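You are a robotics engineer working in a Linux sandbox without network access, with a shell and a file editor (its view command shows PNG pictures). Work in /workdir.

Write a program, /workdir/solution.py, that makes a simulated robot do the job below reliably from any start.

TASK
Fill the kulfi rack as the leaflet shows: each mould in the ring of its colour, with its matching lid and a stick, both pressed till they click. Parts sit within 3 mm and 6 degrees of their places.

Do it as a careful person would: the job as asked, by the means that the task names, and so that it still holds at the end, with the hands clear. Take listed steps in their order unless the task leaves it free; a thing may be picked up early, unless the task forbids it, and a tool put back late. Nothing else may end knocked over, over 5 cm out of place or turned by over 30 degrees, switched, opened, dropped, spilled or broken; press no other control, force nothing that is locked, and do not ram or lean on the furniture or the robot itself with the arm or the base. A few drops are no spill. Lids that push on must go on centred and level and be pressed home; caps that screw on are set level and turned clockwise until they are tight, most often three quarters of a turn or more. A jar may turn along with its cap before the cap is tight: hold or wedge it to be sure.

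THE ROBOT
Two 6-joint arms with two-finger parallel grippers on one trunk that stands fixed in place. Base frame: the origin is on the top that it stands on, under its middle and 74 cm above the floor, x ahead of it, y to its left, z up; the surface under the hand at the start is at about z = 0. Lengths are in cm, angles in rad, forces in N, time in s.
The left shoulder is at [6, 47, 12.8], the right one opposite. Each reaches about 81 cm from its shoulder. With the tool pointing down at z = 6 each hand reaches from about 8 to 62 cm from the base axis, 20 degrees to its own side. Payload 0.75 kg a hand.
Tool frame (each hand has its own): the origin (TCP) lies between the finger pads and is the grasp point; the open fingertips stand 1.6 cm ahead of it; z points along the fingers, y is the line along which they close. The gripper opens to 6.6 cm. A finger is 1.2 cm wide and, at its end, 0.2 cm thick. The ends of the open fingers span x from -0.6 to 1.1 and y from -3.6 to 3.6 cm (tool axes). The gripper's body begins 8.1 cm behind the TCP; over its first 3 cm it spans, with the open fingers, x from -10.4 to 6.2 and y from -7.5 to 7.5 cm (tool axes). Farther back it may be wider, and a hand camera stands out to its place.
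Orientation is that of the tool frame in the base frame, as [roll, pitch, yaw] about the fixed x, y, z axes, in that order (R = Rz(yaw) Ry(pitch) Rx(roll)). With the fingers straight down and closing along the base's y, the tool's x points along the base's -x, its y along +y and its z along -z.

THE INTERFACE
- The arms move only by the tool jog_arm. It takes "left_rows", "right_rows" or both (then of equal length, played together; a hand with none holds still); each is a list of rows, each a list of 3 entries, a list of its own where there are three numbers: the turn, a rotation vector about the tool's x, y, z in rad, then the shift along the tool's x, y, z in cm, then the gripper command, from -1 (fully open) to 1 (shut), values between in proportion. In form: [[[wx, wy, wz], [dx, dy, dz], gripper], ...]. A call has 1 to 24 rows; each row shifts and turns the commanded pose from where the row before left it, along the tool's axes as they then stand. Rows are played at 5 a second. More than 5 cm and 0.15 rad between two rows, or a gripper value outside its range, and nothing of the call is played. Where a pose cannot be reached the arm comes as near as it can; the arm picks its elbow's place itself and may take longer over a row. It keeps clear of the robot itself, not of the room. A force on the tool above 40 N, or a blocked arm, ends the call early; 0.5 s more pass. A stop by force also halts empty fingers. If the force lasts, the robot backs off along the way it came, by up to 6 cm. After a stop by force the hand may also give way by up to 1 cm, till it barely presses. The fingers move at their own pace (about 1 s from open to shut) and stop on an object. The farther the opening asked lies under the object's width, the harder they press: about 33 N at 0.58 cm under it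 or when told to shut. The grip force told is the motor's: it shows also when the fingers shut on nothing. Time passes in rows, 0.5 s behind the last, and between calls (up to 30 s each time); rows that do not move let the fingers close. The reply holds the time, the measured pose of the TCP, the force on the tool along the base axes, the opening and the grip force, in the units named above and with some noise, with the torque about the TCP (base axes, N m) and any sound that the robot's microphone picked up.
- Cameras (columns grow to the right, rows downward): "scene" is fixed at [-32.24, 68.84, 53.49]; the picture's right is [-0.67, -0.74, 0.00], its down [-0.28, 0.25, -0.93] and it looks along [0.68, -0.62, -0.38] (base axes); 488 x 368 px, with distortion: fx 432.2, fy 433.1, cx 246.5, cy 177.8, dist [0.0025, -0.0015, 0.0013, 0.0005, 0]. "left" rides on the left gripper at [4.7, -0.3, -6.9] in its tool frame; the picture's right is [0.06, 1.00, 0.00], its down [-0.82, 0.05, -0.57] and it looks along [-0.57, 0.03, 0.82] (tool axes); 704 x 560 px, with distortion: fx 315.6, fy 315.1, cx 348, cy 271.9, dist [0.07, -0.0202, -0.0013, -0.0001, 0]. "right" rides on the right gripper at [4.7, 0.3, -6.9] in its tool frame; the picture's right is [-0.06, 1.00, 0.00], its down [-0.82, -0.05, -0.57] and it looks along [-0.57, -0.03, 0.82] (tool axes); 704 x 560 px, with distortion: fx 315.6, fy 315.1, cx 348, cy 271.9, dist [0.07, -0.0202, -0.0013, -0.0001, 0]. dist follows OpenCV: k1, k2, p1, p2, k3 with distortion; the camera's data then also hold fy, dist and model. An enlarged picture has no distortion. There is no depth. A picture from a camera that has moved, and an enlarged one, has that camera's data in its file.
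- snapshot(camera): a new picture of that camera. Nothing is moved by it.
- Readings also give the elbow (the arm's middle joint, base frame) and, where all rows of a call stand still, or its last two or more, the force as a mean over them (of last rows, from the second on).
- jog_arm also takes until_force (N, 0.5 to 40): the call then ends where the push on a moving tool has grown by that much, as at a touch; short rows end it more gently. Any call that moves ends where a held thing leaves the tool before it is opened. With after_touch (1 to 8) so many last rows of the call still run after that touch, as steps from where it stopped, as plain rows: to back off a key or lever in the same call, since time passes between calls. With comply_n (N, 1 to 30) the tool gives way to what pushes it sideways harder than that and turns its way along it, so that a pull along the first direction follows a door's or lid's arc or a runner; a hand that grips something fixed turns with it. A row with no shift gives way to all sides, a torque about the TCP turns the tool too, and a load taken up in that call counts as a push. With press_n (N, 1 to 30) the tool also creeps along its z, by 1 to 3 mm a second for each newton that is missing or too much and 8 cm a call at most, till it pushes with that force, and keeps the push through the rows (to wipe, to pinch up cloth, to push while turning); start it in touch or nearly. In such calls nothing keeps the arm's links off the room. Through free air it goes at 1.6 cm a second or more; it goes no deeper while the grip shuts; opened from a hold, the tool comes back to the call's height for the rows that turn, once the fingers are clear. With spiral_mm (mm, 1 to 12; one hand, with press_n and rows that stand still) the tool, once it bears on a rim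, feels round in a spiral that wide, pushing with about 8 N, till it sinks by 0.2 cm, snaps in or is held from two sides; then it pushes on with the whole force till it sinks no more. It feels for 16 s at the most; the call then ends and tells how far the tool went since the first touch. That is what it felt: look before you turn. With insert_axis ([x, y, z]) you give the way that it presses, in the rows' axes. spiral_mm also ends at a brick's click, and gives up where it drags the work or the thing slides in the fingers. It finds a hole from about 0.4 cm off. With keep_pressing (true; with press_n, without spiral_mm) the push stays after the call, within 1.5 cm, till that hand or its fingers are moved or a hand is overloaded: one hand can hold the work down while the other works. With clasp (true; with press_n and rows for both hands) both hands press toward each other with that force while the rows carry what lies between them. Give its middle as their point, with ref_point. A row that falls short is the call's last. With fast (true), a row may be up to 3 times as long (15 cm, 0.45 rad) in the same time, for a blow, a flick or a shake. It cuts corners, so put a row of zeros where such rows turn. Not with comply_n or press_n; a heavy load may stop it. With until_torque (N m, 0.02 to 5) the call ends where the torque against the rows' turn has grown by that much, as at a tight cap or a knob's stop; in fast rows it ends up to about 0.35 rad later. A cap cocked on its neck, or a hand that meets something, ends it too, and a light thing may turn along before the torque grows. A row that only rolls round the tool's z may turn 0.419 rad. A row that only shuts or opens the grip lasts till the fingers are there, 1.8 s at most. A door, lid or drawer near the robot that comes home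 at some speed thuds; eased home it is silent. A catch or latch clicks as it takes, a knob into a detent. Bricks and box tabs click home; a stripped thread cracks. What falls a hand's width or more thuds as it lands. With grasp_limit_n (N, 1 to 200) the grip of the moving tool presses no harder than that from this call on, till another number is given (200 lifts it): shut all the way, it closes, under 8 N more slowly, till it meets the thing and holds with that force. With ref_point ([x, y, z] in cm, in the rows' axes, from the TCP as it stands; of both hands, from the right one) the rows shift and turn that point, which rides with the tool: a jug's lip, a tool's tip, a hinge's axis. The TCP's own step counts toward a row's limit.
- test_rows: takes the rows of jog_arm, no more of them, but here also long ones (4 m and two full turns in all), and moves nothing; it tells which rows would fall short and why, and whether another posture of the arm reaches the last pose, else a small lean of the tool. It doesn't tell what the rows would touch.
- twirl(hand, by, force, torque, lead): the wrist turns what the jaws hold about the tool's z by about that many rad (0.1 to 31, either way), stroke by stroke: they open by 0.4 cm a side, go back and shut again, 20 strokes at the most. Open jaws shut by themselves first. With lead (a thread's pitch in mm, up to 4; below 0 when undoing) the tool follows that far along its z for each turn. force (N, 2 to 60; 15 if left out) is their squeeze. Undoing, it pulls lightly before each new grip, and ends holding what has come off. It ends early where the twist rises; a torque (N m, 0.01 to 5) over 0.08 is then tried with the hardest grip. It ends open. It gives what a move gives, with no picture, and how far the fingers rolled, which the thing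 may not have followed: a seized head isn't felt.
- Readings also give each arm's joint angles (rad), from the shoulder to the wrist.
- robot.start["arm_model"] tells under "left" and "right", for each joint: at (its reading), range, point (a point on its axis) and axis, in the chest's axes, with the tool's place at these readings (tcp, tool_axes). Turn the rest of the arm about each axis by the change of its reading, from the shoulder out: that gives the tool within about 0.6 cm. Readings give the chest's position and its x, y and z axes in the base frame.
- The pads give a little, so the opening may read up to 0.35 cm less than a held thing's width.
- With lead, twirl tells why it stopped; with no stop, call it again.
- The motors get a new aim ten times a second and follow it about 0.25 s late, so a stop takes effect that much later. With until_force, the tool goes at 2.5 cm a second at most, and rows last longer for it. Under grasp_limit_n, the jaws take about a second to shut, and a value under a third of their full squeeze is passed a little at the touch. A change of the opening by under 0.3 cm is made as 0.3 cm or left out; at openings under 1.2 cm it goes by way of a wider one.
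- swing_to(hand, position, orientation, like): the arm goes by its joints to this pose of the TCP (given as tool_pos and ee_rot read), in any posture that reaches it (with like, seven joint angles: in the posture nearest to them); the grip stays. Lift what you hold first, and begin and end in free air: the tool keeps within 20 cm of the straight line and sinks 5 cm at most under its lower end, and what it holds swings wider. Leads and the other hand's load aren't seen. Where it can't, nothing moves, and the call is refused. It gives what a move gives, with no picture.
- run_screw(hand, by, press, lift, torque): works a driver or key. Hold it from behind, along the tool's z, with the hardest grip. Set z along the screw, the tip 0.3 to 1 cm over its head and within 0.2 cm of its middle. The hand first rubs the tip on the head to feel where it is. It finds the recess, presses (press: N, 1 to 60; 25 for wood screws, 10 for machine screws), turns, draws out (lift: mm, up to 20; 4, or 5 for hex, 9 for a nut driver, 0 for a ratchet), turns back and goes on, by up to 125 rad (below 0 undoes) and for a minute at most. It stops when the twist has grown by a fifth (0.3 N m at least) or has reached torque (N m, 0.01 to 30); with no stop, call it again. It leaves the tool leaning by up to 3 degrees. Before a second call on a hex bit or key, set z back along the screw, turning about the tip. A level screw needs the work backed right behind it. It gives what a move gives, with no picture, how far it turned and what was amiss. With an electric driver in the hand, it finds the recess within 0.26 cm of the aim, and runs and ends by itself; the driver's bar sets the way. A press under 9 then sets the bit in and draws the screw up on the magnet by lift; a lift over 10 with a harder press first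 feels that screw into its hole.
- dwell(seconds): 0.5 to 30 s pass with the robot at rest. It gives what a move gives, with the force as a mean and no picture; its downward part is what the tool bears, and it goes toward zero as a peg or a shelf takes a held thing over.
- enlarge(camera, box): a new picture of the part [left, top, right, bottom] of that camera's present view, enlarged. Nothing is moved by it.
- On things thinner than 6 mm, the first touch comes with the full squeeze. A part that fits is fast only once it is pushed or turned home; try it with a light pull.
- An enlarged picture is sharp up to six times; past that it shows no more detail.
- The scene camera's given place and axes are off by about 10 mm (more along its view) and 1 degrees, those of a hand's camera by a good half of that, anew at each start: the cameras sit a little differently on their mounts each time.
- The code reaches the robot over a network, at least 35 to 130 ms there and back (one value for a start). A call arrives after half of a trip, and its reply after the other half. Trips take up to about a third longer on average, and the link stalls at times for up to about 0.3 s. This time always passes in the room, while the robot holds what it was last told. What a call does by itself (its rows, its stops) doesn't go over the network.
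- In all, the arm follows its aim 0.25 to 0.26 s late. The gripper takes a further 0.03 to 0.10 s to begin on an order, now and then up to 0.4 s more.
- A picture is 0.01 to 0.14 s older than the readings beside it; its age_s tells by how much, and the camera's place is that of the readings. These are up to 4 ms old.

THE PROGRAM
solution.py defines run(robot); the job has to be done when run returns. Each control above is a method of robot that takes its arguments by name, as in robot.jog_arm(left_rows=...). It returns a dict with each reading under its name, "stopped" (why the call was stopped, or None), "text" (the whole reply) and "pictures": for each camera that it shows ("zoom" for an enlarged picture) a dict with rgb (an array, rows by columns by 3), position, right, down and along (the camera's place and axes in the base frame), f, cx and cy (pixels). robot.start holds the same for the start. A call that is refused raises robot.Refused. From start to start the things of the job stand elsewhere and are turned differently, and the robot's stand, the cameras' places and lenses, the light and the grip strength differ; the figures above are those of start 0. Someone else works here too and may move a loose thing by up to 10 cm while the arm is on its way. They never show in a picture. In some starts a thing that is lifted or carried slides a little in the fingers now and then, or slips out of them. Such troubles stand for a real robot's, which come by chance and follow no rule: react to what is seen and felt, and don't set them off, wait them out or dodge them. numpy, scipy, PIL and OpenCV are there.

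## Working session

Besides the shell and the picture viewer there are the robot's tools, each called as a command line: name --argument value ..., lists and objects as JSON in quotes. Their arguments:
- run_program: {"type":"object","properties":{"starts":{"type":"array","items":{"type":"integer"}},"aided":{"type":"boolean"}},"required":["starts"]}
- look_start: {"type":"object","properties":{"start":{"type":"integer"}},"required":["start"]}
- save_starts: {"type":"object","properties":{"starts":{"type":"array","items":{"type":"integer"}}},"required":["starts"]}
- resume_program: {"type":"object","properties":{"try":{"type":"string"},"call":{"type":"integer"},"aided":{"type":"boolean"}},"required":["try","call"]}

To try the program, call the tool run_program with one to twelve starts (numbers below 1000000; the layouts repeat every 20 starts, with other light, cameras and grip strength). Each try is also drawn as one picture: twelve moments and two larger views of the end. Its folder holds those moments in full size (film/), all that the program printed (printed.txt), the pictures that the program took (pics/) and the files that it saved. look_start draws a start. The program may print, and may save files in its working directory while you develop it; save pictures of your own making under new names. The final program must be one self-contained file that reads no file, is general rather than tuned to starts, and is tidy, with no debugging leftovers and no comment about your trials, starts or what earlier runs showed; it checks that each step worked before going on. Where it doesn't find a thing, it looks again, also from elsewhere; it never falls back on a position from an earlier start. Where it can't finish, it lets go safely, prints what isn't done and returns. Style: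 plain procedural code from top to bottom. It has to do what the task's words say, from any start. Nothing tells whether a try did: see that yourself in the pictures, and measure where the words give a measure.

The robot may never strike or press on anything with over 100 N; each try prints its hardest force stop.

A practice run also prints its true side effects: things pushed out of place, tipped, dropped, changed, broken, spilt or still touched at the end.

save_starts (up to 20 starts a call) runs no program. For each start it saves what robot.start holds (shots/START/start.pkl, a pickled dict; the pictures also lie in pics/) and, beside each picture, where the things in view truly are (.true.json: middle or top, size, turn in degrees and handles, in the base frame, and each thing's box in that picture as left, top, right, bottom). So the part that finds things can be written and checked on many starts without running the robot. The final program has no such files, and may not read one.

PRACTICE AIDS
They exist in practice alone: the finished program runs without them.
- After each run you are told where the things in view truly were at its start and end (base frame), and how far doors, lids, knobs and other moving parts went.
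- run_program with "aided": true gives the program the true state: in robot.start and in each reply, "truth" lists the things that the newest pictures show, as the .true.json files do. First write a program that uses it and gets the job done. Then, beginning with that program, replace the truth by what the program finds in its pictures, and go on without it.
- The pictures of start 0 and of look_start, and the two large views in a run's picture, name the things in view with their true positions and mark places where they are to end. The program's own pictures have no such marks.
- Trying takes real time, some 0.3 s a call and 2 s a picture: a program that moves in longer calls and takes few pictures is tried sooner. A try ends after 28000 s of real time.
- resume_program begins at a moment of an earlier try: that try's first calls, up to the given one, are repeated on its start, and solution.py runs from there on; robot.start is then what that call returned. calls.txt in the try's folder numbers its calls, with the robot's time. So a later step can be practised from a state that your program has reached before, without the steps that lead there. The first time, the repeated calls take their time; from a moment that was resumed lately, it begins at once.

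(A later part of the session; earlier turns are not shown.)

```bash
cd /workdir; cat src/f_steps.py
```

```text
# ---------------------------------------------------------------- taking and placing

def holding(arm):
    """Whether the fingers still stand as far apart as the load is wide."""
    return arm["load"] is not None and abs(arm["width"] - PARTS[arm["load"]["kind"]]["width"]) < 0.45


def withdraw(arm, height):
    pos, rot = tool_pose(arm)
    step_to(arm, pos + UP * height - height * rot[:, 2] * [1, 1, 0], rot, pace=1.5)


def let_go(arm):
    kind, arm["load"] = arm["load"]["kind"], None
    set_fingers(arm, min(6.6, PARTS[kind]["width"] + (1.8 if kind == "stick" else 1.0)))
    withdraw(arm, 4.5)


def lift(arm):
    """Bring the load up to where it is carried, straight up while it is in a hole."""
    part, (pos, rot) = PARTS[arm["load"]["kind"]], tool_pose(arm)
    height = part["carry"] - held_pose((pos, rot), arm["load"]["hold"])[0][2]
    step_to(arm, pos + UP * min(height, 5.5), rot, pace=1.5)
    if holding(arm) and height > 6:
        travel(arm, (pos + UP * height, rot))


def take(arm, kind, colour, place, rot, lean):
    """Grip a standing part and lift it; tells whether the hand has it."""
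    arm["opening"], first = PARTS[kind]["open"], 8.5 if kind == "lid" else 4.0
    if go_to(arm, hover_pose(kind, place, rot)):
        return False
    step_to(arm, *grasp_pose(kind, place + first * (UP - rot[:, 2] * [1, 1, 0]), rot), pace=2.5)
    for height in [height for height in (4.0, 1.5, 0.0, 0.0) if height < first]:
        seen, support = spot_part(look(arm), STANDING[kind], colour, place, 2.0 if height else 1.0)
        note("spot", support)
        if support < (0.5 if kind == "stick" else 0.35):
            return False
        place = seen[0]
        settle(arm, *grasp_pose(kind, place + height * UP - (height > 2) * height * rot[:, 2] * [1, 1, 0], rot), 0.1 + 0.04 * height)
    hold = hold_of(tool_pose(arm), (place, seen[1] @ turn(UP * np.arctan2(-rot[0, 1], rot[1, 1]))))
    arm["load"] = {"kind": kind, "colour": colour, "hold": hold, "support": 0.0, "place": place, "rot": rot, "lean": lean}
    set_fingers(arm, 0.0)
    if holding(arm):
        lift(arm)
    if not holding(arm):
        let_go(arm)
    return holding(arm)


def over_seat(arm, seat, height):
    """The tool's pose that has the load on the axis of its seat, at a height over it.

    Where that is out of reach, the load leans as little as need be and only its lower end is on the axis.
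    """
    rot, hold, foot = tool_pose(arm)[1], arm["load"]["hold"], BODIES[arm["load"]["kind"]][0][0][0]
    rot = levelling(seat[1][:, 2]).T @ levelling((rot @ hold[1])[:, 2]) @ rot
    for lean in np.arange(0, 0.25, 0.01):
        facing = turn(-rot[:, 1] * lean) @ rot
        pose = seat[0] + seat[1][:, 2] * (height + foot) - facing @ (hold[0] + hold[1][:, 2] * foot), facing
        if wrist_distance(arm, pose) < WRIST_REACH + 1.3:
            break
    return pose


def line_up(arm, scene, colour):
    """Bring the load just over its seat in a ring, by pictures that show both; returns the seat, or None if it was not seen."""
    kind, way = arm["load"]["kind"], along(bearing(arm, ring_place(scene, colour))[0])
    for index, (back, height) in enumerate(PARTS[kind]["stations"]):
        if not holding(arm):
            return None
        view = look_past_load(arm, index > 2)
        rack_seen = spot_rack(view, scene, index > 0)
        seat, seat_seen = spot_seat(view, scene, kind, colour)
        if not (rack_seen or seat_seen) and (index == 0 or rack_in_sight(view, scene)):
            return None
        pos, rot = over_seat(arm, seat, height)
        settle(arm, pos - way * back, rot, 0.1 if index > 0 else 0.4)
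        note("station", kind, colour, index, held_pose(tool_pose(arm), arm["load"]["hold"])[0] - seat[0] - UP * height + way * back)
    return seat


def lower(arm, seat):
    """Lower the load onto its seat, till it meets something or is there; tells whether it came all the way down."""
    part = PARTS[arm["load"]["kind"]]
    for height in part["descent"]:
        touched = step_to(arm, *over_seat(arm, seat, height))
        reached = (held_pose(tool_pose(arm), arm["load"]["hold"])[0] - seat[0]) @ seat[1][:, 2]
        note("lower", arm["load"]["kind"], arm["load"]["colour"], height, held_pose(tool_pose(arm), arm["load"]["hold"])[0] - seat[0] - UP * height)
        if touched or reached > height + 0.9:
            break
    return reached < part["sunk"]


def put_down(arm, place, rot):
    """Stand the load on the table, or where it was taken from, and let go."""
    kind = arm["load"]["kind"]
    travel(arm, carry_pose(kind, place, rot))
    for aside in (0.0, 0.25, -0.25):
        if holding(arm):
            look_past_load(arm)
            seat = (place + aside * along(bearing(arm, place)[0]), EYE)
            settle(arm, *over_seat(arm, seat, PARTS[kind]["stations"][-1][1]))
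            if lower(arm, seat) or kind != "stick":
                break
    let_go(arm)


def set_in(arm, scene, colour):
    """Set the load in a ring and let go; if that fails, it goes back where it was taken from. Tells whether it was set in."""
    load = arm["load"]
    for aside in (0.0, 0.0, 0.25, -0.25, 0.0):
        target = ring_place(scene, colour)
        if not holding(arm) or lean_for(arm, load["kind"], target) > load["lean"] + 0.08:
            break
        travel(arm, viewing_pose(arm, load["kind"], target, load["lean"]))
        seat = line_up(arm, scene, colour)
        if seat and lower(arm, (seat[0] + aside * along(bearing(arm, target)[0]), seat[1])) and holding(arm):
            let_go(arm)
            return True
        note("RESULT set in", load["kind"], colour, "seat", seat is not None, "held", holding(arm), False)
        load["support"] = 0.0
        lift(arm)
        if holding(arm) and not seat:
            find_rack(arm, scene)
    if holding(arm):
        put_down(arm, load["place"], load["rot"])
    else:
        let_go(arm)
    return False


def inspect(arm, scene, kind, colour):
    """Hover over a ring; returns the pose of the part of this kind that stands there, or None, and the tool's rotation."""
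    for back in (2.5, 0.0, 4.0):
        over = ring_place(scene, colour, PARTS[kind]["seat"] + PARTS[kind]["top"] + 6.5)
        heading, lean = bearing(arm, over)[0], least_lean(arm, over)
        go_to(arm, (over - along(heading) * (back + 6 * lean), attitude(heading, lean)))
        view = look(arm)
        if not spot_rack(view, scene, False):
            find_rack(arm, scene)
            continue
        pose = spot_placed(view, scene, kind, colour)
        if pose:
            break
    else:
        pose = None
    return pose, attitude(heading, lean)


def record(scene, kind, colour, place):
    """Note that a part has left its place for a ring."""
    scene["waiting"][kind] = [item for item in scene["waiting"][kind] if item[1] is not place]
    scene["levels"][colour] = PARTS[kind]["level"]


def look_again(arms, scene, kind, colour):
    """Search anew for a part that is not where it was. Its tray may have moved, and all on it."""
    survey(arms, scene, kind, colour)
    if kind == "lid":
        survey(arms, scene, "stick", colour)


def hand_over(arms, scene, kind, colour, places):
    """Bring a part that no arm can both take and set in to where the other arm can take it; tells whether there is a way.

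    A stick goes into another ring's lid, any other part onto the table.
    """
    target = ring_place(scene, colour)
    if kind == "stick":
        vias = [via for via in missing(scene, kind) if via != colour and choose_move(arms, scene, kind, places, ring_place(scene, via), MOST_LEAN)
                and choose_move(arms, scene, kind, [ring_place(scene, via, PARTS[kind]["seat"])], target, MOST_LEAN)]
        if vias:
            put_in(arms, scene, kind, min(vias, key=lambda via: max(lean_for(arm, kind, ring_place(scene, via)) for arm in arms)))
        return bool(vias)
    for spot in halfway_spots(arms, scene, kind):
        move = choose_move(arms, scene, kind, places, spot, MOST_LEAN)
        if move and choose_move(arms, scene, kind, [spot], target, MOST_LEAN):
            arm, place, (rot, last, lean) = move
            make_way(arms, arm)
            if take(arm, kind, colour, place, rot, lean):
                put_down(arm, spot, last)
                scene["waiting"][kind] = [(name, spot if name == colour else other) for name, other in scene["waiting"][kind]]
            else:
                look_again(arms, scene, kind, colour)
            return True
    return False


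def put_in(arms, scene, kind, colour):
    """Bring a part of this kind into a ring, and see that it stands there."""
    name = "any" if kind == "stick" else colour
    for _ in range(10):
        target = ring_place(scene, colour)
        places = [place for other, place in scene["waiting"][kind] if other == name]
        loose = {via: ring_place(scene, via, PARTS[kind]["seat"]) for via in RINGS
                 if kind == "stick" and via not in missing(scene, kind) and (kind, via) not in scene["clicked"]}
        if not places:
            look_again(arms, scene, kind, colour)
            if not any(other == name for other, _ in scene["waiting"][kind]):
                raise RuntimeError(f"no {kind} for the {colour} ring was found")
            continue
        move = choose_move(arms, scene, kind, places, target, MOST_LEAN)
        move = move or choose_move(arms, scene, kind, [loose[via] for via in loose if handy(arms, kind, loose[via])], target, MOST_LEAN)
        if not move and hand_over(arms, scene, kind, colour, places):
            continue
        move = move or choose_move(arms, scene, kind, places, target, 1.0)
        if not move:
            raise RuntimeError(f"there is no way to bring a {kind} to the {colour} ring")
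        arm, place, (rot, _, lean) = move
        via = next((via for via in loose if loose[via] is place), None)
        make_way(arms, arm)
        clicks = arm["clicks"]
        if take(arm, kind, name, place, rot, lean):
            if via:
                scene["levels"][via] -= 1
            if set_in(arm, scene, colour):
                view = look(arm)
                if spot_placed(view, scene, kind, colour) or inspect(arm, scene, kind, colour)[0]:
                    record(scene, kind, colour, place)
                    if arm["clicks"] > clicks:
                        scene["clicked"].add((kind, colour))
                    return
        note("RESULT put in", kind, colour, False)
        if via:
            scene["levels"][via] = PARTS[kind]["level"] - (inspect(arm, scene, kind, via)[0] is None)
        else:
            look_again(arms, scene, kind, colour)
    raise RuntimeError(f"the {kind} for the {colour} ring could not be set in")


def handy(arms, kind, place):
    return max(lean_for(arm, kind, place) for arm in arms) < MOST_LEAN


def press_lid(arm, scene, colour, rot):
    """Press a lid home with the fingertips on both sides of its collar; tells whether it clicked."""
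    collar = ring_place(scene, colour, PARTS["stick"]["seat"])
    settle(arm, collar + UP * 2.25 - rot @ FINGERTIP, rot, 0.15)
    view = look(arm)
    spot_rack(view, scene, True)
    (collar, _), seen = spot_seat(view, scene, "stick", colour)
    if seen:
        settle(arm, collar + UP * 0.35 - rot @ FINGERTIP, rot, 0.12)
    clicked = seen and press_home(arm)
    withdraw(arm, 3.0)
    return clicked


def press_stick(arm, place, rot):
    """Grip a stick that stands in a lid and press it home; tells whether it clicked."""
    for height in (3.8, 1.2):
        settle(arm, *raised(grasp_pose("stick", place, rot), height), 0.12)
        (place, _), support = spot_part(look(arm), stick_contours, "any", place, 1.0)
        if support < 0.5:
            return False
    settle(arm, *grasp_pose("stick", place, rot), 0.12)
    set_fingers(arm, 0.0)
    clicked = abs(arm["width"] - PARTS["stick"]["width"]) < 0.45 and press_home(arm)
    set_fingers(arm, 3.0)
    withdraw(arm, 4.5)
    return clicked


def press_in(arms, scene, kind, colour):
    """Press the lid or the stick of a ring till it clicks; one that is not there is fetched first."""
    for _ in range(4):
        if (kind, colour) in scene["clicked"]:
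            return
        over = ring_place(scene, colour, SAFE_HEIGHT)
        arm = min(arms, key=lambda arm: least_lean(arm, over) + 0.3 * (arm is arms[1]))
        make_way(arms, arm)
        arm["opening"] = 2.8 if kind == "lid" else 3.4
        pose, rot = inspect(arm, scene, kind, colour)
        if pose is None:
            scene["levels"][colour] = PARTS[kind]["level"] - 1
            put_in(arms, scene, kind, colour)
        elif press_lid(arm, scene, colour, rot) if kind == "lid" else press_stick(arm, pose[0], rot):
            scene["clicked"].add((kind, colour))
        note("RESULT press", kind, colour, pose is not None, (kind, colour) in scene["clicked"])


# ---------------------------------------------------------------- the job

def farthest_first(arm, scene, colours):
    """Rings in the order that keeps the filled ones out from under a leaning hand."""
    return sorted(colours, key=lambda colour: -bearing(arm, ring_place(scene, colour))[1])


def fill_rack(arms, scene):
    left, right = arms
    for arm in arms:
        fix_aim(arm)
    park(left)
    calibrate(right, scene)
    survey(arms, scene, "lid")
    survey(arms, scene, "stick")
    park(right)
    calibrate(left, scene)
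    survey(arms, scene, "mould")
    checkpoint("surveyed", arms, scene)
    for group in MOULD_STEPS:
        for colour in farthest_first(left, scene, group):
            put_in(arms, scene, "mould", colour)
    for kind in ("lid", "stick"):
        checkpoint(kind, arms, scene)
        while missing(scene, kind):
            put_in(arms, scene, kind, farthest_first(right, scene, missing(scene, kind))[0])
        checkpoint(kind + "press", arms, scene)
        for colour in farthest_first(left, scene, RINGS):
            press_in(arms, scene, kind, colour)


def run(robot):
    arms = [make_arm(robot, "left"), make_arm(robot, "right")]
    scene = {"waiting": {kind: [] for kind in PARTS}, "levels": dict.fromkeys(RINGS, 0), "clicked": set(), "trays": []}
    try:
        fill_rack(arms, scene)
    except (RuntimeError, robot.Refused) as trouble:
        print(f"Stopped: {trouble}.")
    for arm in arms:
        if holding(arm):
            put_down(arm, arm["load"]["place"], arm["load"]["rot"])
        park(arm)
    undone = [f"{colour} ring: no {kind}" for kind in PARTS for colour in missing(scene, kind)]
    undone += [f"{colour} ring: no click from the {kind}" for kind in ("lid", "stick") for colour in RINGS
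               if colour not in missing(scene, kind) and (kind, colour) not in scene["clicked"]]
    print("Not done: " + "; ".join(undone) if undone else "The rack is filled, and all lids and sticks have clicked.")
```

```bash
cd /workdir; cat src/c_see.py src/c_spot.py
```

```text
# ---------------------------------------------------------------- pictures

def camera_pose(picture):
    axes = np.array([picture["right"], picture["down"], picture["along"]], float).T
    return np.array(picture["position"], float), turn(turn_vector(axes))


def make_view(arm, picture):
    """A hand camera's picture without distortion, with the pose that was read for it."""
    lens = np.array([[picture["f"], 0, picture["cx"]], [0, picture.get("fy", picture["f"]), picture["cy"]], [0, 0, 1]])
    rgb = picture["rgb"].astype(np.float32) / 255
    border = np.zeros(rgb.shape[:2], np.uint8)
    if picture.get("dist") is not None:
        maps = cv2.initUndistortRectifyMap(lens, np.array(picture["dist"], float), None, lens, rgb.shape[1::-1], cv2.CV_32FC1)
        rgb = np.clip(cv2.remap(rgb, *maps, cv2.INTER_CUBIC, borderMode=cv2.BORDER_REPLICATE), 0, 1)
        border = cv2.dilate(cv2.remap(border, *maps, cv2.INTER_NEAREST, borderValue=1), np.ones((7, 7)))
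    pos, rot = camera_pose(picture)
    rot = rot @ arm["mount_given"][1].T
    smooth = cv2.GaussianBlur(rgb, (0, 0), 0.8)
    view = {"lens": lens, "light": rgb ** 2.2, "rgb": smooth, "hsv": cv2.cvtColor(smooth, cv2.COLOR_RGB2HSV),
            "read": (pos - rot @ arm["mount_given"][0], rot), "width": arm["width"], "border": border, "maps": {}}
    return locate_view(arm, view)


def locate_view(arm, view):
    """A view with the true poses of tool and camera, by the arm's present corrections, and with the fingers disregarded."""
    pos, rot = view["read"][0] + arm["offset"], arm["skew"] @ view["read"][1]
    view = {**view, "tool": (pos, rot), "camera": (pos + rot @ arm["mount"][0], rot @ arm["mount"][1]), "hidden": view["border"]}
    return without(view, *[finger_points(view["width"], side) @ rot.T + pos for side in (-1, 1)])


def look(arm):
    return make_view(arm, arm["robot"].snapshot(camera=arm["side"])["pictures"][arm["side"]])


def likeness(view, colour):
    """How much each pixel looks like a colour, a white stick or a dark finger."""
    if colour not in view["maps"]:
        hue, saturation, value = view["hsv"].transpose(2, 0, 1)
        if colour == "dark":
            like = np.clip(1.2 - 1.6 * value, 0, 1)
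        elif colour == "white":
            like = np.clip(1 - 1.6 * saturation, 0, 1) * np.clip(value / 0.3 - 0.5, 0, 1)
        elif colour in ("any", "shade"):
            like = np.full_like(value, 0.5)
        else:
            middle, tolerance = HUES[colour]
            off = np.abs((hue - middle + 180) % 360 - 180)
            like = np.clip((tolerance - off) / 8 + 0.5, 0, 1) * saturation * np.clip(value / 0.12 - 0.5, 0, 1)
        view["maps"][colour] = like.astype(np.float32)
    return view["maps"][colour]


def project(view, points):
    local = (points - view["camera"][0]) @ view["camera"][1]
    return local[..., :2] / np.maximum(local[..., 2:], 0.5) * view["lens"].diagonal()[:2] + view["lens"][:2, 2]


def sample(image, pixels):
    return cv2.remap(image, pixels.astype(np.float32), None, cv2.INTER_LINEAR)


def in_picture(view, pixels, margin=6):
    return ((pixels > margin) & (pixels < np.array(view["hsv"].shape[1::-1]) - margin)).all(-1)


def without(view, *bodies):
    """A copy of a view in which all that lies behind these convex bodies, each given by points, is disregarded."""
    hidden = view["hidden"].copy()
    for points in bodies:
        corners = cv2.convexHull(np.clip(project(view, points), -4000, 4000).round().astype(np.int32))
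        cv2.fillConvexPoly(hidden, corners, 1)
        cv2.polylines(hidden, [corners], True, 1, 9)
    return {**view, "hidden": hidden}


def finger_points(opening, side):
    """Points on the edges of one finger, in the tool's axes."""
    return np.array([(x + slope * back, side * (opening / 2 + depth * (0.2 + 0.457 * back)), FINGERTIP[2] - back)
                     for x, slope in ((0.874, 0.194), (-0.13, -0.338)) for depth in (0, 1) for back in np.arange(0, 8.5)])


def visible(view, pixels):
    return in_picture(view, pixels) & (sample(view["hidden"], pixels.reshape(len(pixels), -1, 2)) == 0).reshape(pixels.shape[:-1])


def body_points(pose, section, count=64):
    return np.vstack([circle(*level, count) for level in section]) @ pose[1].T + pose[0]


def rim_contour(view, points, colour, outward=1):
    """A closed curve as (points, normals in the picture, colour); the normals lead out of the colour."""
    pixels = project(view, points)
    along = np.roll(pixels, -1, 0) - np.roll(pixels, 1, 0)
    normals = unit(along[:, ::-1] * [1, -1] + 1e-9)
    return points, normals * outward * np.sign(((pixels - pixels.mean(0)) * normals).sum()), colour


def hull_contour(view, pose, section, colour, count=96):
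    """The outline of a convex turned body."""
    points = body_points(pose, section)
    pixels = project(view, points)
    order = cv2.convexHull(pixels.astype(np.float32), returnPoints=False)[:, 0]
    order = np.r_[order, order[0]]
    length = np.r_[0, np.cumsum(np.linalg.norm(np.diff(pixels[order], axis=0), axis=1))]
    spots = np.linspace(0, length[-1], count, endpoint=False)
    return rim_contour(view, np.transpose([np.interp(spots, length, column) for column in points[order].T]), colour)


def trimmed(view, contour, other, inside):
    """The part of a contour that the picture shows inside, or outside, another one."""
    polygon = project(view, other[0]).astype(np.float32)
    depth = np.array([cv2.pointPolygonTest(polygon, (float(u), float(v)), True) for u, v in project(view, contour[0])])
    keep = depth > 0 if inside else depth < -2
    return contour[0][keep], contour[1][keep], contour[2]


def finger_contours(view, pose, colour):
    contours = []
    for side in (-1, 1):
        mirror = np.array([1, side, 1])
        front, back = (np.array([x, view["width"] / 2, FINGERTIP[2]]) for x in (0.874, -0.13))
        for start, way, first, last, outward in ((front, back - front, 0.2, 0.8, 1), (back, [-0.338, 0.088, -1], 0.2, 2.5, 1),
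                                                 (front + [0, 0.18, 0], [0.194, 0.457, -1], 0.15, 1.5, -1)):
            points = (start + np.linspace(first, last, 12)[:, None] * way) * mirror @ pose[1].T + pose[0]
            along = np.gradient(project(view, points), axis=0)
            contours.append((points, unit(along[:, ::-1] * [-1, 1]) * outward * side, colour))
    return contours


def ring_contours(view, pose, colour):
    return [rim_contour(view, circle(0, radius) @ pose[1].T + pose[0], colour, outward) for radius, outward in ((RING_OUTER, 1), (RING_INNER, -1))]


def mould_contours(view, pose, colour):
    lip, filling = (rim_contour(view, circle(height, BORE) @ pose[1].T + pose[0], colour, -1) for height in (0, FILLING))
    return [hull_contour(view, pose, MOULD, colour), trimmed(view, lip, filling, True), trimmed(view, filling, lip, True)]


def above_rack(contour, rim):
    """The part of a seated mould's contour that stands out of the rack."""
    keep = (contour[0] - rim[0]) @ rim[1][:, 2] > RACK_TOP - SEAT + 0.3
    return contour[0][keep], contour[1][keep], contour[2]


def seated_contours(view, pose, colour):
    outline, *inner = mould_contours(view, pose, colour)
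    return [above_rack(outline, pose), *inner]


def lid_contours(view, pose, colour):
    collar = [rim_contour(view, circle(LID[-1][0], radius, 24) @ pose[1].T + pose[0], "shade") for radius in COLLAR]
    return [hull_contour(view, pose, LID, colour), *collar]


def capping_contours(view, pose, colour):
    """A lid on its mould."""
    lid, *collar = lid_contours(view, pose, colour)
    return [trimmed(view, lid, hull_contour(view, (pose[0] + pose[1][:, 2] * LID_DEPTH, pose[1]), MOULD, colour), False), *collar]


def covered_contours(view, pose, colour):
    """A seated mould with its lid on, and the ring that it stands in; the pose is the lid's."""
    rim = (pose[0] + pose[1][:, 2] * LID_DEPTH, pose[1])
    lid, mould = hull_contour(view, pose, LID, colour), hull_contour(view, rim, MOULD, colour)
    ring = rim_contour(view, circle(RACK_TOP - SEAT, RING_OUTER) @ rim[1].T + rim[0], colour)
    ring = trimmed(view, trimmed(view, ring, mould, False), lid, False)
    return [above_rack(trimmed(view, mould, lid, False), rim), ring, *capping_contours(view, pose, colour)]


def rack_contours(view, pose, levels):
    """The rack's rings and what stands in them, as far as nearer moulds leave them in sight."""
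    centres = {colour: pose[0] + pose[1] @ [*spot, 0] for colour, spot in RINGS.items()}
    contours, nearer, (camera, facing), rot = [], [], view["camera"], pose[1]
    for colour in sorted(centres, key=lambda colour: np.linalg.norm(centres[colour] - camera)):
        rim, lid = ((centres[colour] + rot[:, 2] * (PARTS[kind]["seat"] - RACK_TOP), rot) for kind in ("mould", "lid"))
        if (rim[0] - camera) @ facing[:, 2] < 2.5:
            continue
        own = ring_contours(view, (centres[colour], rot), colour)
        hulls = [hull_contour(view, *body, colour) for body in ((rim, MOULD), (lid, LID))[:levels[colour]]]
        if len(hulls) == 1:
            own = seated_contours(view, rim, colour) + [trimmed(view, own[0], hulls[0], False)]
        elif len(hulls) == 2:
            own = covered_contours(view, lid, colour)
        for hull in nearer:
            own = [trimmed(view, contour, hull, False) for contour in own]
        contours, nearer = contours + own, nearer + hulls
    return contours


def stick_contours(view, pose, colour):
    flange, handle = hull_contour(view, pose, FLANGE, colour, 40), hull_contour(view, pose, HANDLE, colour, 64)
    return [trimmed(view, flange, handle, False), trimmed(view, handle, flange, False)]


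def whole_stick_contours(view, pose, colour):
    """A stick with its shaft. The flange tells where it sits and the tip how it leans, so these have many points."""
    flange, handle, shaft = (hull_contour(view, pose, section, colour, count) for section, count in ((FLANGE, 150), (HANDLE, 64), (SHAFT, 560)))
    keep = (shaft[1] @ unit(project(view, pose[0] - pose[1][:, 2]) - project(view, pose[0])) > 0.4) | (np.arange(560) % 16 == 0)
    return [trimmed(view, trimmed(view, flange, handle, False), shaft, False), trimmed(view, handle, flange, False),
            trimmed(view, (shaft[0][keep], shaft[1][keep], colour), flange, False)]


STANDING = {"mould": mould_contours, "lid": lid_contours, "stick": stick_contours}
HELD = {**STANDING, "stick": whole_stick_contours}


def find_edges(view, colour, pixels, normals, reach, contrast_weight):
    """How far along each normal the colour ends, to a fraction of a pixel, and where such an edge was found.

    With a contrast weight, a mere change of shade on the colour counts as an edge too.
    """
    offsets = np.arange(-reach - 5, reach + 5.1, 0.5)
    lines = pixels[:, None] + offsets[None, :, None] * normals[:, None]
    like, light = sample(likeness(view, colour), lines), sample(view["light"], lines)
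    kernel = np.array([[1, 1, 1, 1, 0.5, 0, -0.5, -1, -1, -1, -1]]) / 4.5
    shading = np.linalg.norm(cv2.filter2D(light ** 0.45, -1, kernel), axis=2)
    on_colour = np.clip(cv2.filter2D(like, -1, np.maximum(kernel, 0)) / 0.15 - 1, 0, 1)
    contrast_weight = 8.0 if colour == "shade" else contrast_weight
    drop = np.maximum(cv2.filter2D(like, -1, kernel), 0) + contrast_weight * on_colour * np.maximum(shading - 0.02, 0)
    index = (drop * (np.abs(offsets) <= reach) * (1 - 0.3 * np.abs(offsets) / reach)).argmax(1)
    rows = np.arange(len(pixels))
    found = (drop[rows, index] > 0.13) & (np.abs(offsets[index]) < reach) & in_picture(view, lines[rows, index])
    shift = np.zeros(len(pixels))
    for _ in range(2):
        index = np.clip(index + np.round(2 * shift).astype(int), 7, len(offsets) - 8)
        strip = light[rows[:, None], index[:, None] + np.arange(-7, 8)]
        beyond = strip[:, -3:].mean(1, keepdims=True)
        contrast = strip[:, :3].mean(1, keepdims=True) - beyond
        share = ((strip[:, 2:-2] - beyond) * contrast).sum(2) / ((contrast ** 2).sum(2) + 1e-9)
        shift = (np.clip(share, -0.1, 1.1).sum(1) - 5.5) / 2
    return offsets[index] + shift, found


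def fit(view, contours_of, pose, colour, spread, reaches=(12, 6, 3, 2.5), contrast_weight=2.0, pivot=0.0):
    """Move a pose till its contours lie on the picture's edges.

    spread tells how far the point at the pivot's height may be off, along the pose's own axes and about them.
    Returns the pose and the share of the contour points that lie on an edge; points out of sight count little.
    """
    (pos, rot), state, axes = pose, np.zeros(6), np.kron(np.eye(2), pose[1].T)
    axes[:2] += pivot * np.array([axes[4], -axes[3]])
    prior = axes.T @ (axes / np.square(spread)[:, None])
    for reach in reaches:
        points, normals, edges, in_sight, total = [np.zeros((0, 3))], [np.zeros((0, 2))], [np.zeros((0, 2))], 0, 0
        for curve, across, name in contours_of(view, (pos, rot), colour):
            if len(curve) and (name != "shade" or reach < 5):
                pixels = project(view, curve)
                distance, found = find_edges(view, name, pixels, across, reach, contrast_weight * min(1, 4 / reach))
                shown = visible(view, pixels)
                in_sight, total = in_sight + np.count_nonzero(shown), total + len(shown)
                found &= shown
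                points.append(curve[found])
                normals.append(across[found])
                edges.append((pixels + distance[:, None] * across)[found])
        points, normals, edges = (np.vstack(points) - pos) @ rot, np.vstack(normals), np.vstack(edges)
        for scale in np.geomspace(reach / 2, max(0.4, reach / 8), 5):
            levers = points @ rot.T
            miss = ((edges - project(view, pos + levers)) * normals).sum(1)
            slope = np.stack([((project(view, pos + levers + 0.01 * axis) - project(view, pos + levers)) * normals).sum(1)
                              for axis in EYE], 1) * 100
            slope = np.hstack([slope, np.cross(levers, slope)])
            weighted = slope.T / (1 + (miss / scale) ** 2) ** 2
            state += np.linalg.solve(weighted @ slope + prior, weighted @ miss - prior @ state)
            pos, rot = pose[0] + state[:3], turn(state[3:]) @ pose[1]
    return (pos, rot), np.count_nonzero(np.abs(miss) < 1.0) / (in_sight + np.clip(0.2 * (total - in_sight), 1, 40))


def polish(view, contours_of, found, colour, spread):
    """Try to better a fit, given as (pose, support), from poses that look much alike in this picture."""
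    right = view["camera"][1][:, 0]
    for _ in range(2):
        (pos, rot), support = found
        ray = unit(pos - view["camera"][0])
        for shift, tilt in [(sign * shift, sign * tilt) for sign in (1, -1)
                            for shift, tilt in ((0.4 * ray, 0), (0.3 * rot[:, 2], 0), (0 * ray, 0.07))]:
            if found[1] < 0.85:
                trial = fit(view, contours_of, (pos + shift, turn(right * tilt) @ rot), colour, spread, (8, 5, 3, 2.5))
                found = max(found, trial, key=lambda item: item[1])
        if found[1] < support + 0.03:
            break
    return found


def shift_scores(view, contours, shifts):
    """How well contours lie on the edges of their colours, for each of these shifts."""
    total, count = np.zeros(len(shifts)), 1
    for points, normals, colour in contours:
        if len(points) and colour != "shade":
            pixels, normals = project(view, points[::2] + shifts[:, None]), normals[::2]
            gap = max(2.0, 0.14 * view["lens"][0, 0] / np.linalg.norm(points.mean(0) - view["camera"][0]))
            inside, outside = pixels - gap * normals, pixels + (gap + 1) * normals
            like = sample(likeness(view, colour), inside)
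            contrast = np.minimum(np.linalg.norm(sample(view["rgb"], inside) - sample(view["rgb"], outside), axis=-1) / 0.15, 1)
            steps = like - sample(likeness(view, colour), outside) + (colour != "white") * np.minimum(like, 0.45) * contrast
            total, count = total + (steps * visible(view, pixels)).sum(1), count + len(normals)
    return total / count


def grid_round(centre, span, step):
    offsets = np.arange(-span, span + step / 2, step)
    x, y = np.meshgrid(offsets, offsets, indexing="ij")
    return centre + np.c_[x.ravel(), y.ravel(), np.zeros(x.size)]


def outline_map(view, contours_of, colour, near, span):
    """A square grid of places, 2 mm apart, round a spot, and how well an upright outline shows at each."""
    tiles, shifts = 2 * int(np.ceil(span / 3 - 0.5)) + 1, grid_round(np.zeros(3), 1.4, 0.2)
    scores = [shift_scores(view, contours_of(view, (middle, EYE), colour), shifts) if in_picture(view, project(view, middle), -40)
              else np.zeros(len(shifts)) for middle in grid_round(near, 1.5 * (tiles - 1), 3.0)]
    scores = np.reshape(scores, (tiles, tiles, 15, 15)).transpose(0, 2, 1, 3).reshape(15 * tiles, -1)
    return grid_round(near, 1.5 * tiles - 0.1, 0.2), scores.astype(np.float32)


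def search_parts(view, contours_of, colour, near, span, count=3):
    """Upright parts of one shape and colour round a place and at its height, as (pose, support), the best first."""
    places, scores = outline_map(view, contours_of, colour, near, span)
    scores, found = scores.ravel() * (np.abs(places - near).max(1) < span), []
    for _ in range(count):
        if scores.max() > 0.06:
            place = places[scores.argmax()]
            scores[np.linalg.norm(places - place, axis=1) < (2.0 if colour in HUES else 0.7)] = 0
            pose, support = fit(view, contours_of, (place, EYE), colour, [1, 1, 0.5, 0.04, 0.04, 1e-4], (8, 5, 3, 2.5), 2.0 * (colour != "white"))
            if support > 0.25 and abs(pose[0][2] - near[2]) < 1.5:
                found.append((pose, support))
    return sorted(found, key=lambda item: -item[1])


def search_rack(view, levels, near, span):
    """The rack's pose round a place, however it is turned, from its rings and what stands in them; or None."""
    maps, best = {}, (0, None)
    for colour in RINGS:
        contours_of, height = ((ring_contours, RACK_TOP), (seated_contours, SEAT), (covered_contours, SEAT - LID_DEPTH))[min(levels[colour], 2)]
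        places, scores = outline_map(view, contours_of, colour, np.array([near[0], near[1], height]), span + 8)
        maps[colour] = scores + cv2.dilate(scores, np.ones((7, 7)))
    for heading in np.radians(np.arange(0, 360, 3)):
        rot = turn(UP * heading)
        total = sum(np.roll(maps[colour], -np.round((rot @ [*spot, 0])[:2] / 0.2).astype(int), (0, 1)) for colour, spot in RINGS.items())
        if total.max() > best[0]:
            best = (total.max(), (np.array([*places[total.argmax(), :2], RACK_TOP]), rot))
    if best[1] is None:
        return None
    pose, support = fit(view, rack_contours, best[1], levels, [2, 2, 1.5, 0.1, 0.1, 0.1], (12, 10, 6, 3, 2.5), 1.0 * any(levels.values()))
    return pose if support > 0.3 and lean_of(pose[1]) < 0.2 and abs(pose[0][2] - RACK_TOP) < 3.5 else None


def calibrate_mount(arm, view):
    """Find the camera's true place on the hand from the fingertips that it sees; tells whether they were seen."""
    view = {**view, "hidden": view["border"]}
    pos, rot = view["tool"]
    shifts = np.stack(np.meshgrid(*[np.arange(-1.92, 1.93, 0.16)] * 3), -1).reshape(-1, 1, 3)
    contours = finger_contours(view, (pos, rot), "dark")
    points, normals = (np.vstack([contour[part] for contour in contours]) for part in (0, 1))
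    pixels, dark = project(view, points + shifts), cv2.GaussianBlur(likeness(view, "dark"), (0, 0), 2)
    shift = shifts[(sample(dark, pixels - 4 * normals) - sample(dark, pixels + 4 * normals)).mean(1).argmax(), 0]
    tool, support = fit(view, finger_contours, (pos + shift, rot), "dark", [1, 1, 1, 0.01, 0.01, 0.01], (8, 4, 2.5), 0.0)
    if support > 0.7:
        arm["mount"] = hold_of(tool, view["camera"])
    return support > 0.7

def ring_place(scene, colour, height=RACK_TOP):
    pos, rot = scene["rack"]
    return pos + rot @ [*RINGS[colour], height - RACK_TOP]


def better(found, trial):
    """Of two fits, each (pose, support), the first one unless the second is clearly better."""
    return trial if trial[1] > found[1] + 0.04 else found


def spot_part(view, contours_of, colour, place, span):
    """A standing part near where it was last seen, as (pose, support)."""
    spread = [0.5, 0.5, 0.5, 0.04, 0.04, 1e-4]
    found = [fit(view, contours_of, (place, EYE), colour, spread, (8, 5, 3, 2.5))]
    found += [item for height in (0, -0.6, 0.6) for item in search_parts(view, contours_of, colour, place + UP * height, span)]
    return polish(view, contours_of, max(found, key=lambda item: item[1]), colour, spread)


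def spot_held(view, contours_of, load):
    """Correct the hold by this picture, as the load may have slid or tipped between the pads.

    A stick is too thin to show its distance, so its axis is kept through the pads; and as it is hard to tell
    from a pale ground, a poor picture of it does not overrule a better one.
    """
    (pos, rot), grip, thin = held_pose(view["tool"], load["hold"]), PARTS[load["kind"]]["grip"], load["kind"] == "stick"
    spread = [0.01, 0.2, 0.15, 0.03, 0.05, 1e-4] if thin else [0.5, 0.5, 0.5, 0.05, 0.05, 1e-4]
    found = (None, 0)
    for slide, tilt in [(slide, tilt) for slide in (0, -0.4, 0.4, -0.9) for tilt in (0, 0.06, -0.06, 0.13, -0.13)]:
        if found[1] < (0.85 if thin else 0.6):
            tipped = rot @ turn([0, tilt, 0])
            guess = (pos + (grip + slide) * rot[:, 2] - grip * tipped[:, 2], tipped)
            found = better(found, fit(view, contours_of, guess, load["colour"], spread, (9, 5, 3, 2.5), 4.0 if thin else 2.0, grip))
    if found[1] > max(0.35, load["support"] - 0.06):
        load["hold"], load["support"] = hold_of(view["tool"], found[0]), found[1] * thin


def rack_in_sight(view, scene):
    """Whether enough of the rack ought to show in this picture to judge by."""
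    points = np.vstack([contour[0] for contour in rack_contours(view, scene["rack"], scene["levels"])])
    return np.count_nonzero(visible(view, project(view, points))) > 60


def spot_rack(view, scene, close):
    """Correct the rack's pose by this picture, only slightly if it is a close one; tells whether the rack was seen."""
    (pos, rot), levels = scene["rack"], scene["levels"]
    spread = [0.2, 0.2, 0.3, 0.01, 0.01, 0.01] if close else [0.7, 0.7, 0.7, 0.04, 0.04, 0.04]
    found = fit(view, rack_contours, (pos, rot), levels, spread, (12, 6, 3, 2.5), 1.0)
    for height in (0, -0.7, 0.7):
        if found[1] < 0.5:
            shifts = grid_round(UP * height, 1.2 if close else 2.6, 0.2)
            shift = shifts[shift_scores(view, rack_contours(view, (pos, rot), levels), shifts).argmax()]
            found = better(found, fit(view, rack_contours, (pos + shift, rot), levels, spread, (20, 12, 6, 3, 2.5), 1.0))
    note("rack", found[1])
    if found[1] > 0.28:
        scene["rack"] = found[0]
    return found[1] > 0.28


def spot_seat(view, scene, kind, colour):
    """The pose in which a part of this kind is at home in a ring, and whether what carries it there was seen."""
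    rot = scene["rack"][1]
    if kind == "mould":
        return (ring_place(scene, colour, SEAT), rot), False
    contours_of, below = (seated_contours, SEAT) if kind == "lid" else (covered_contours, SEAT - LID_DEPTH)
    guess = (ring_place(scene, colour, below), rot)
    pose, support = fit(view, contours_of, guess, colour, [0.15, 0.15, 0.15, 0.01, 0.01, 1e-4], (10, 6, 3, 2.5))
    pos, rot = pose if support > 0.3 else guess
    note("seat", support)
    return (pos + rot[:, 2] * (PARTS[kind]["seat"] - below), rot), support > 0.3


def spot_placed(view, scene, kind, colour):
    """The pose of the part of this kind that stands in a ring, or None if the picture shows none there."""
    seat = spot_seat(view, scene, kind, colour)[0]
    contours_of = {"mould": seated_contours, "lid": capping_contours, "stick": stick_contours}[kind]
    pose, support = spot_part(view, contours_of, "any" if kind == "stick" else colour, seat[0], 0.7)
    note("placed", kind, colour, support, pose[0] - seat[0])
    return pose if support > 0.5 and np.linalg.norm(pose[0] - seat[0]) < 1.0 else None
```

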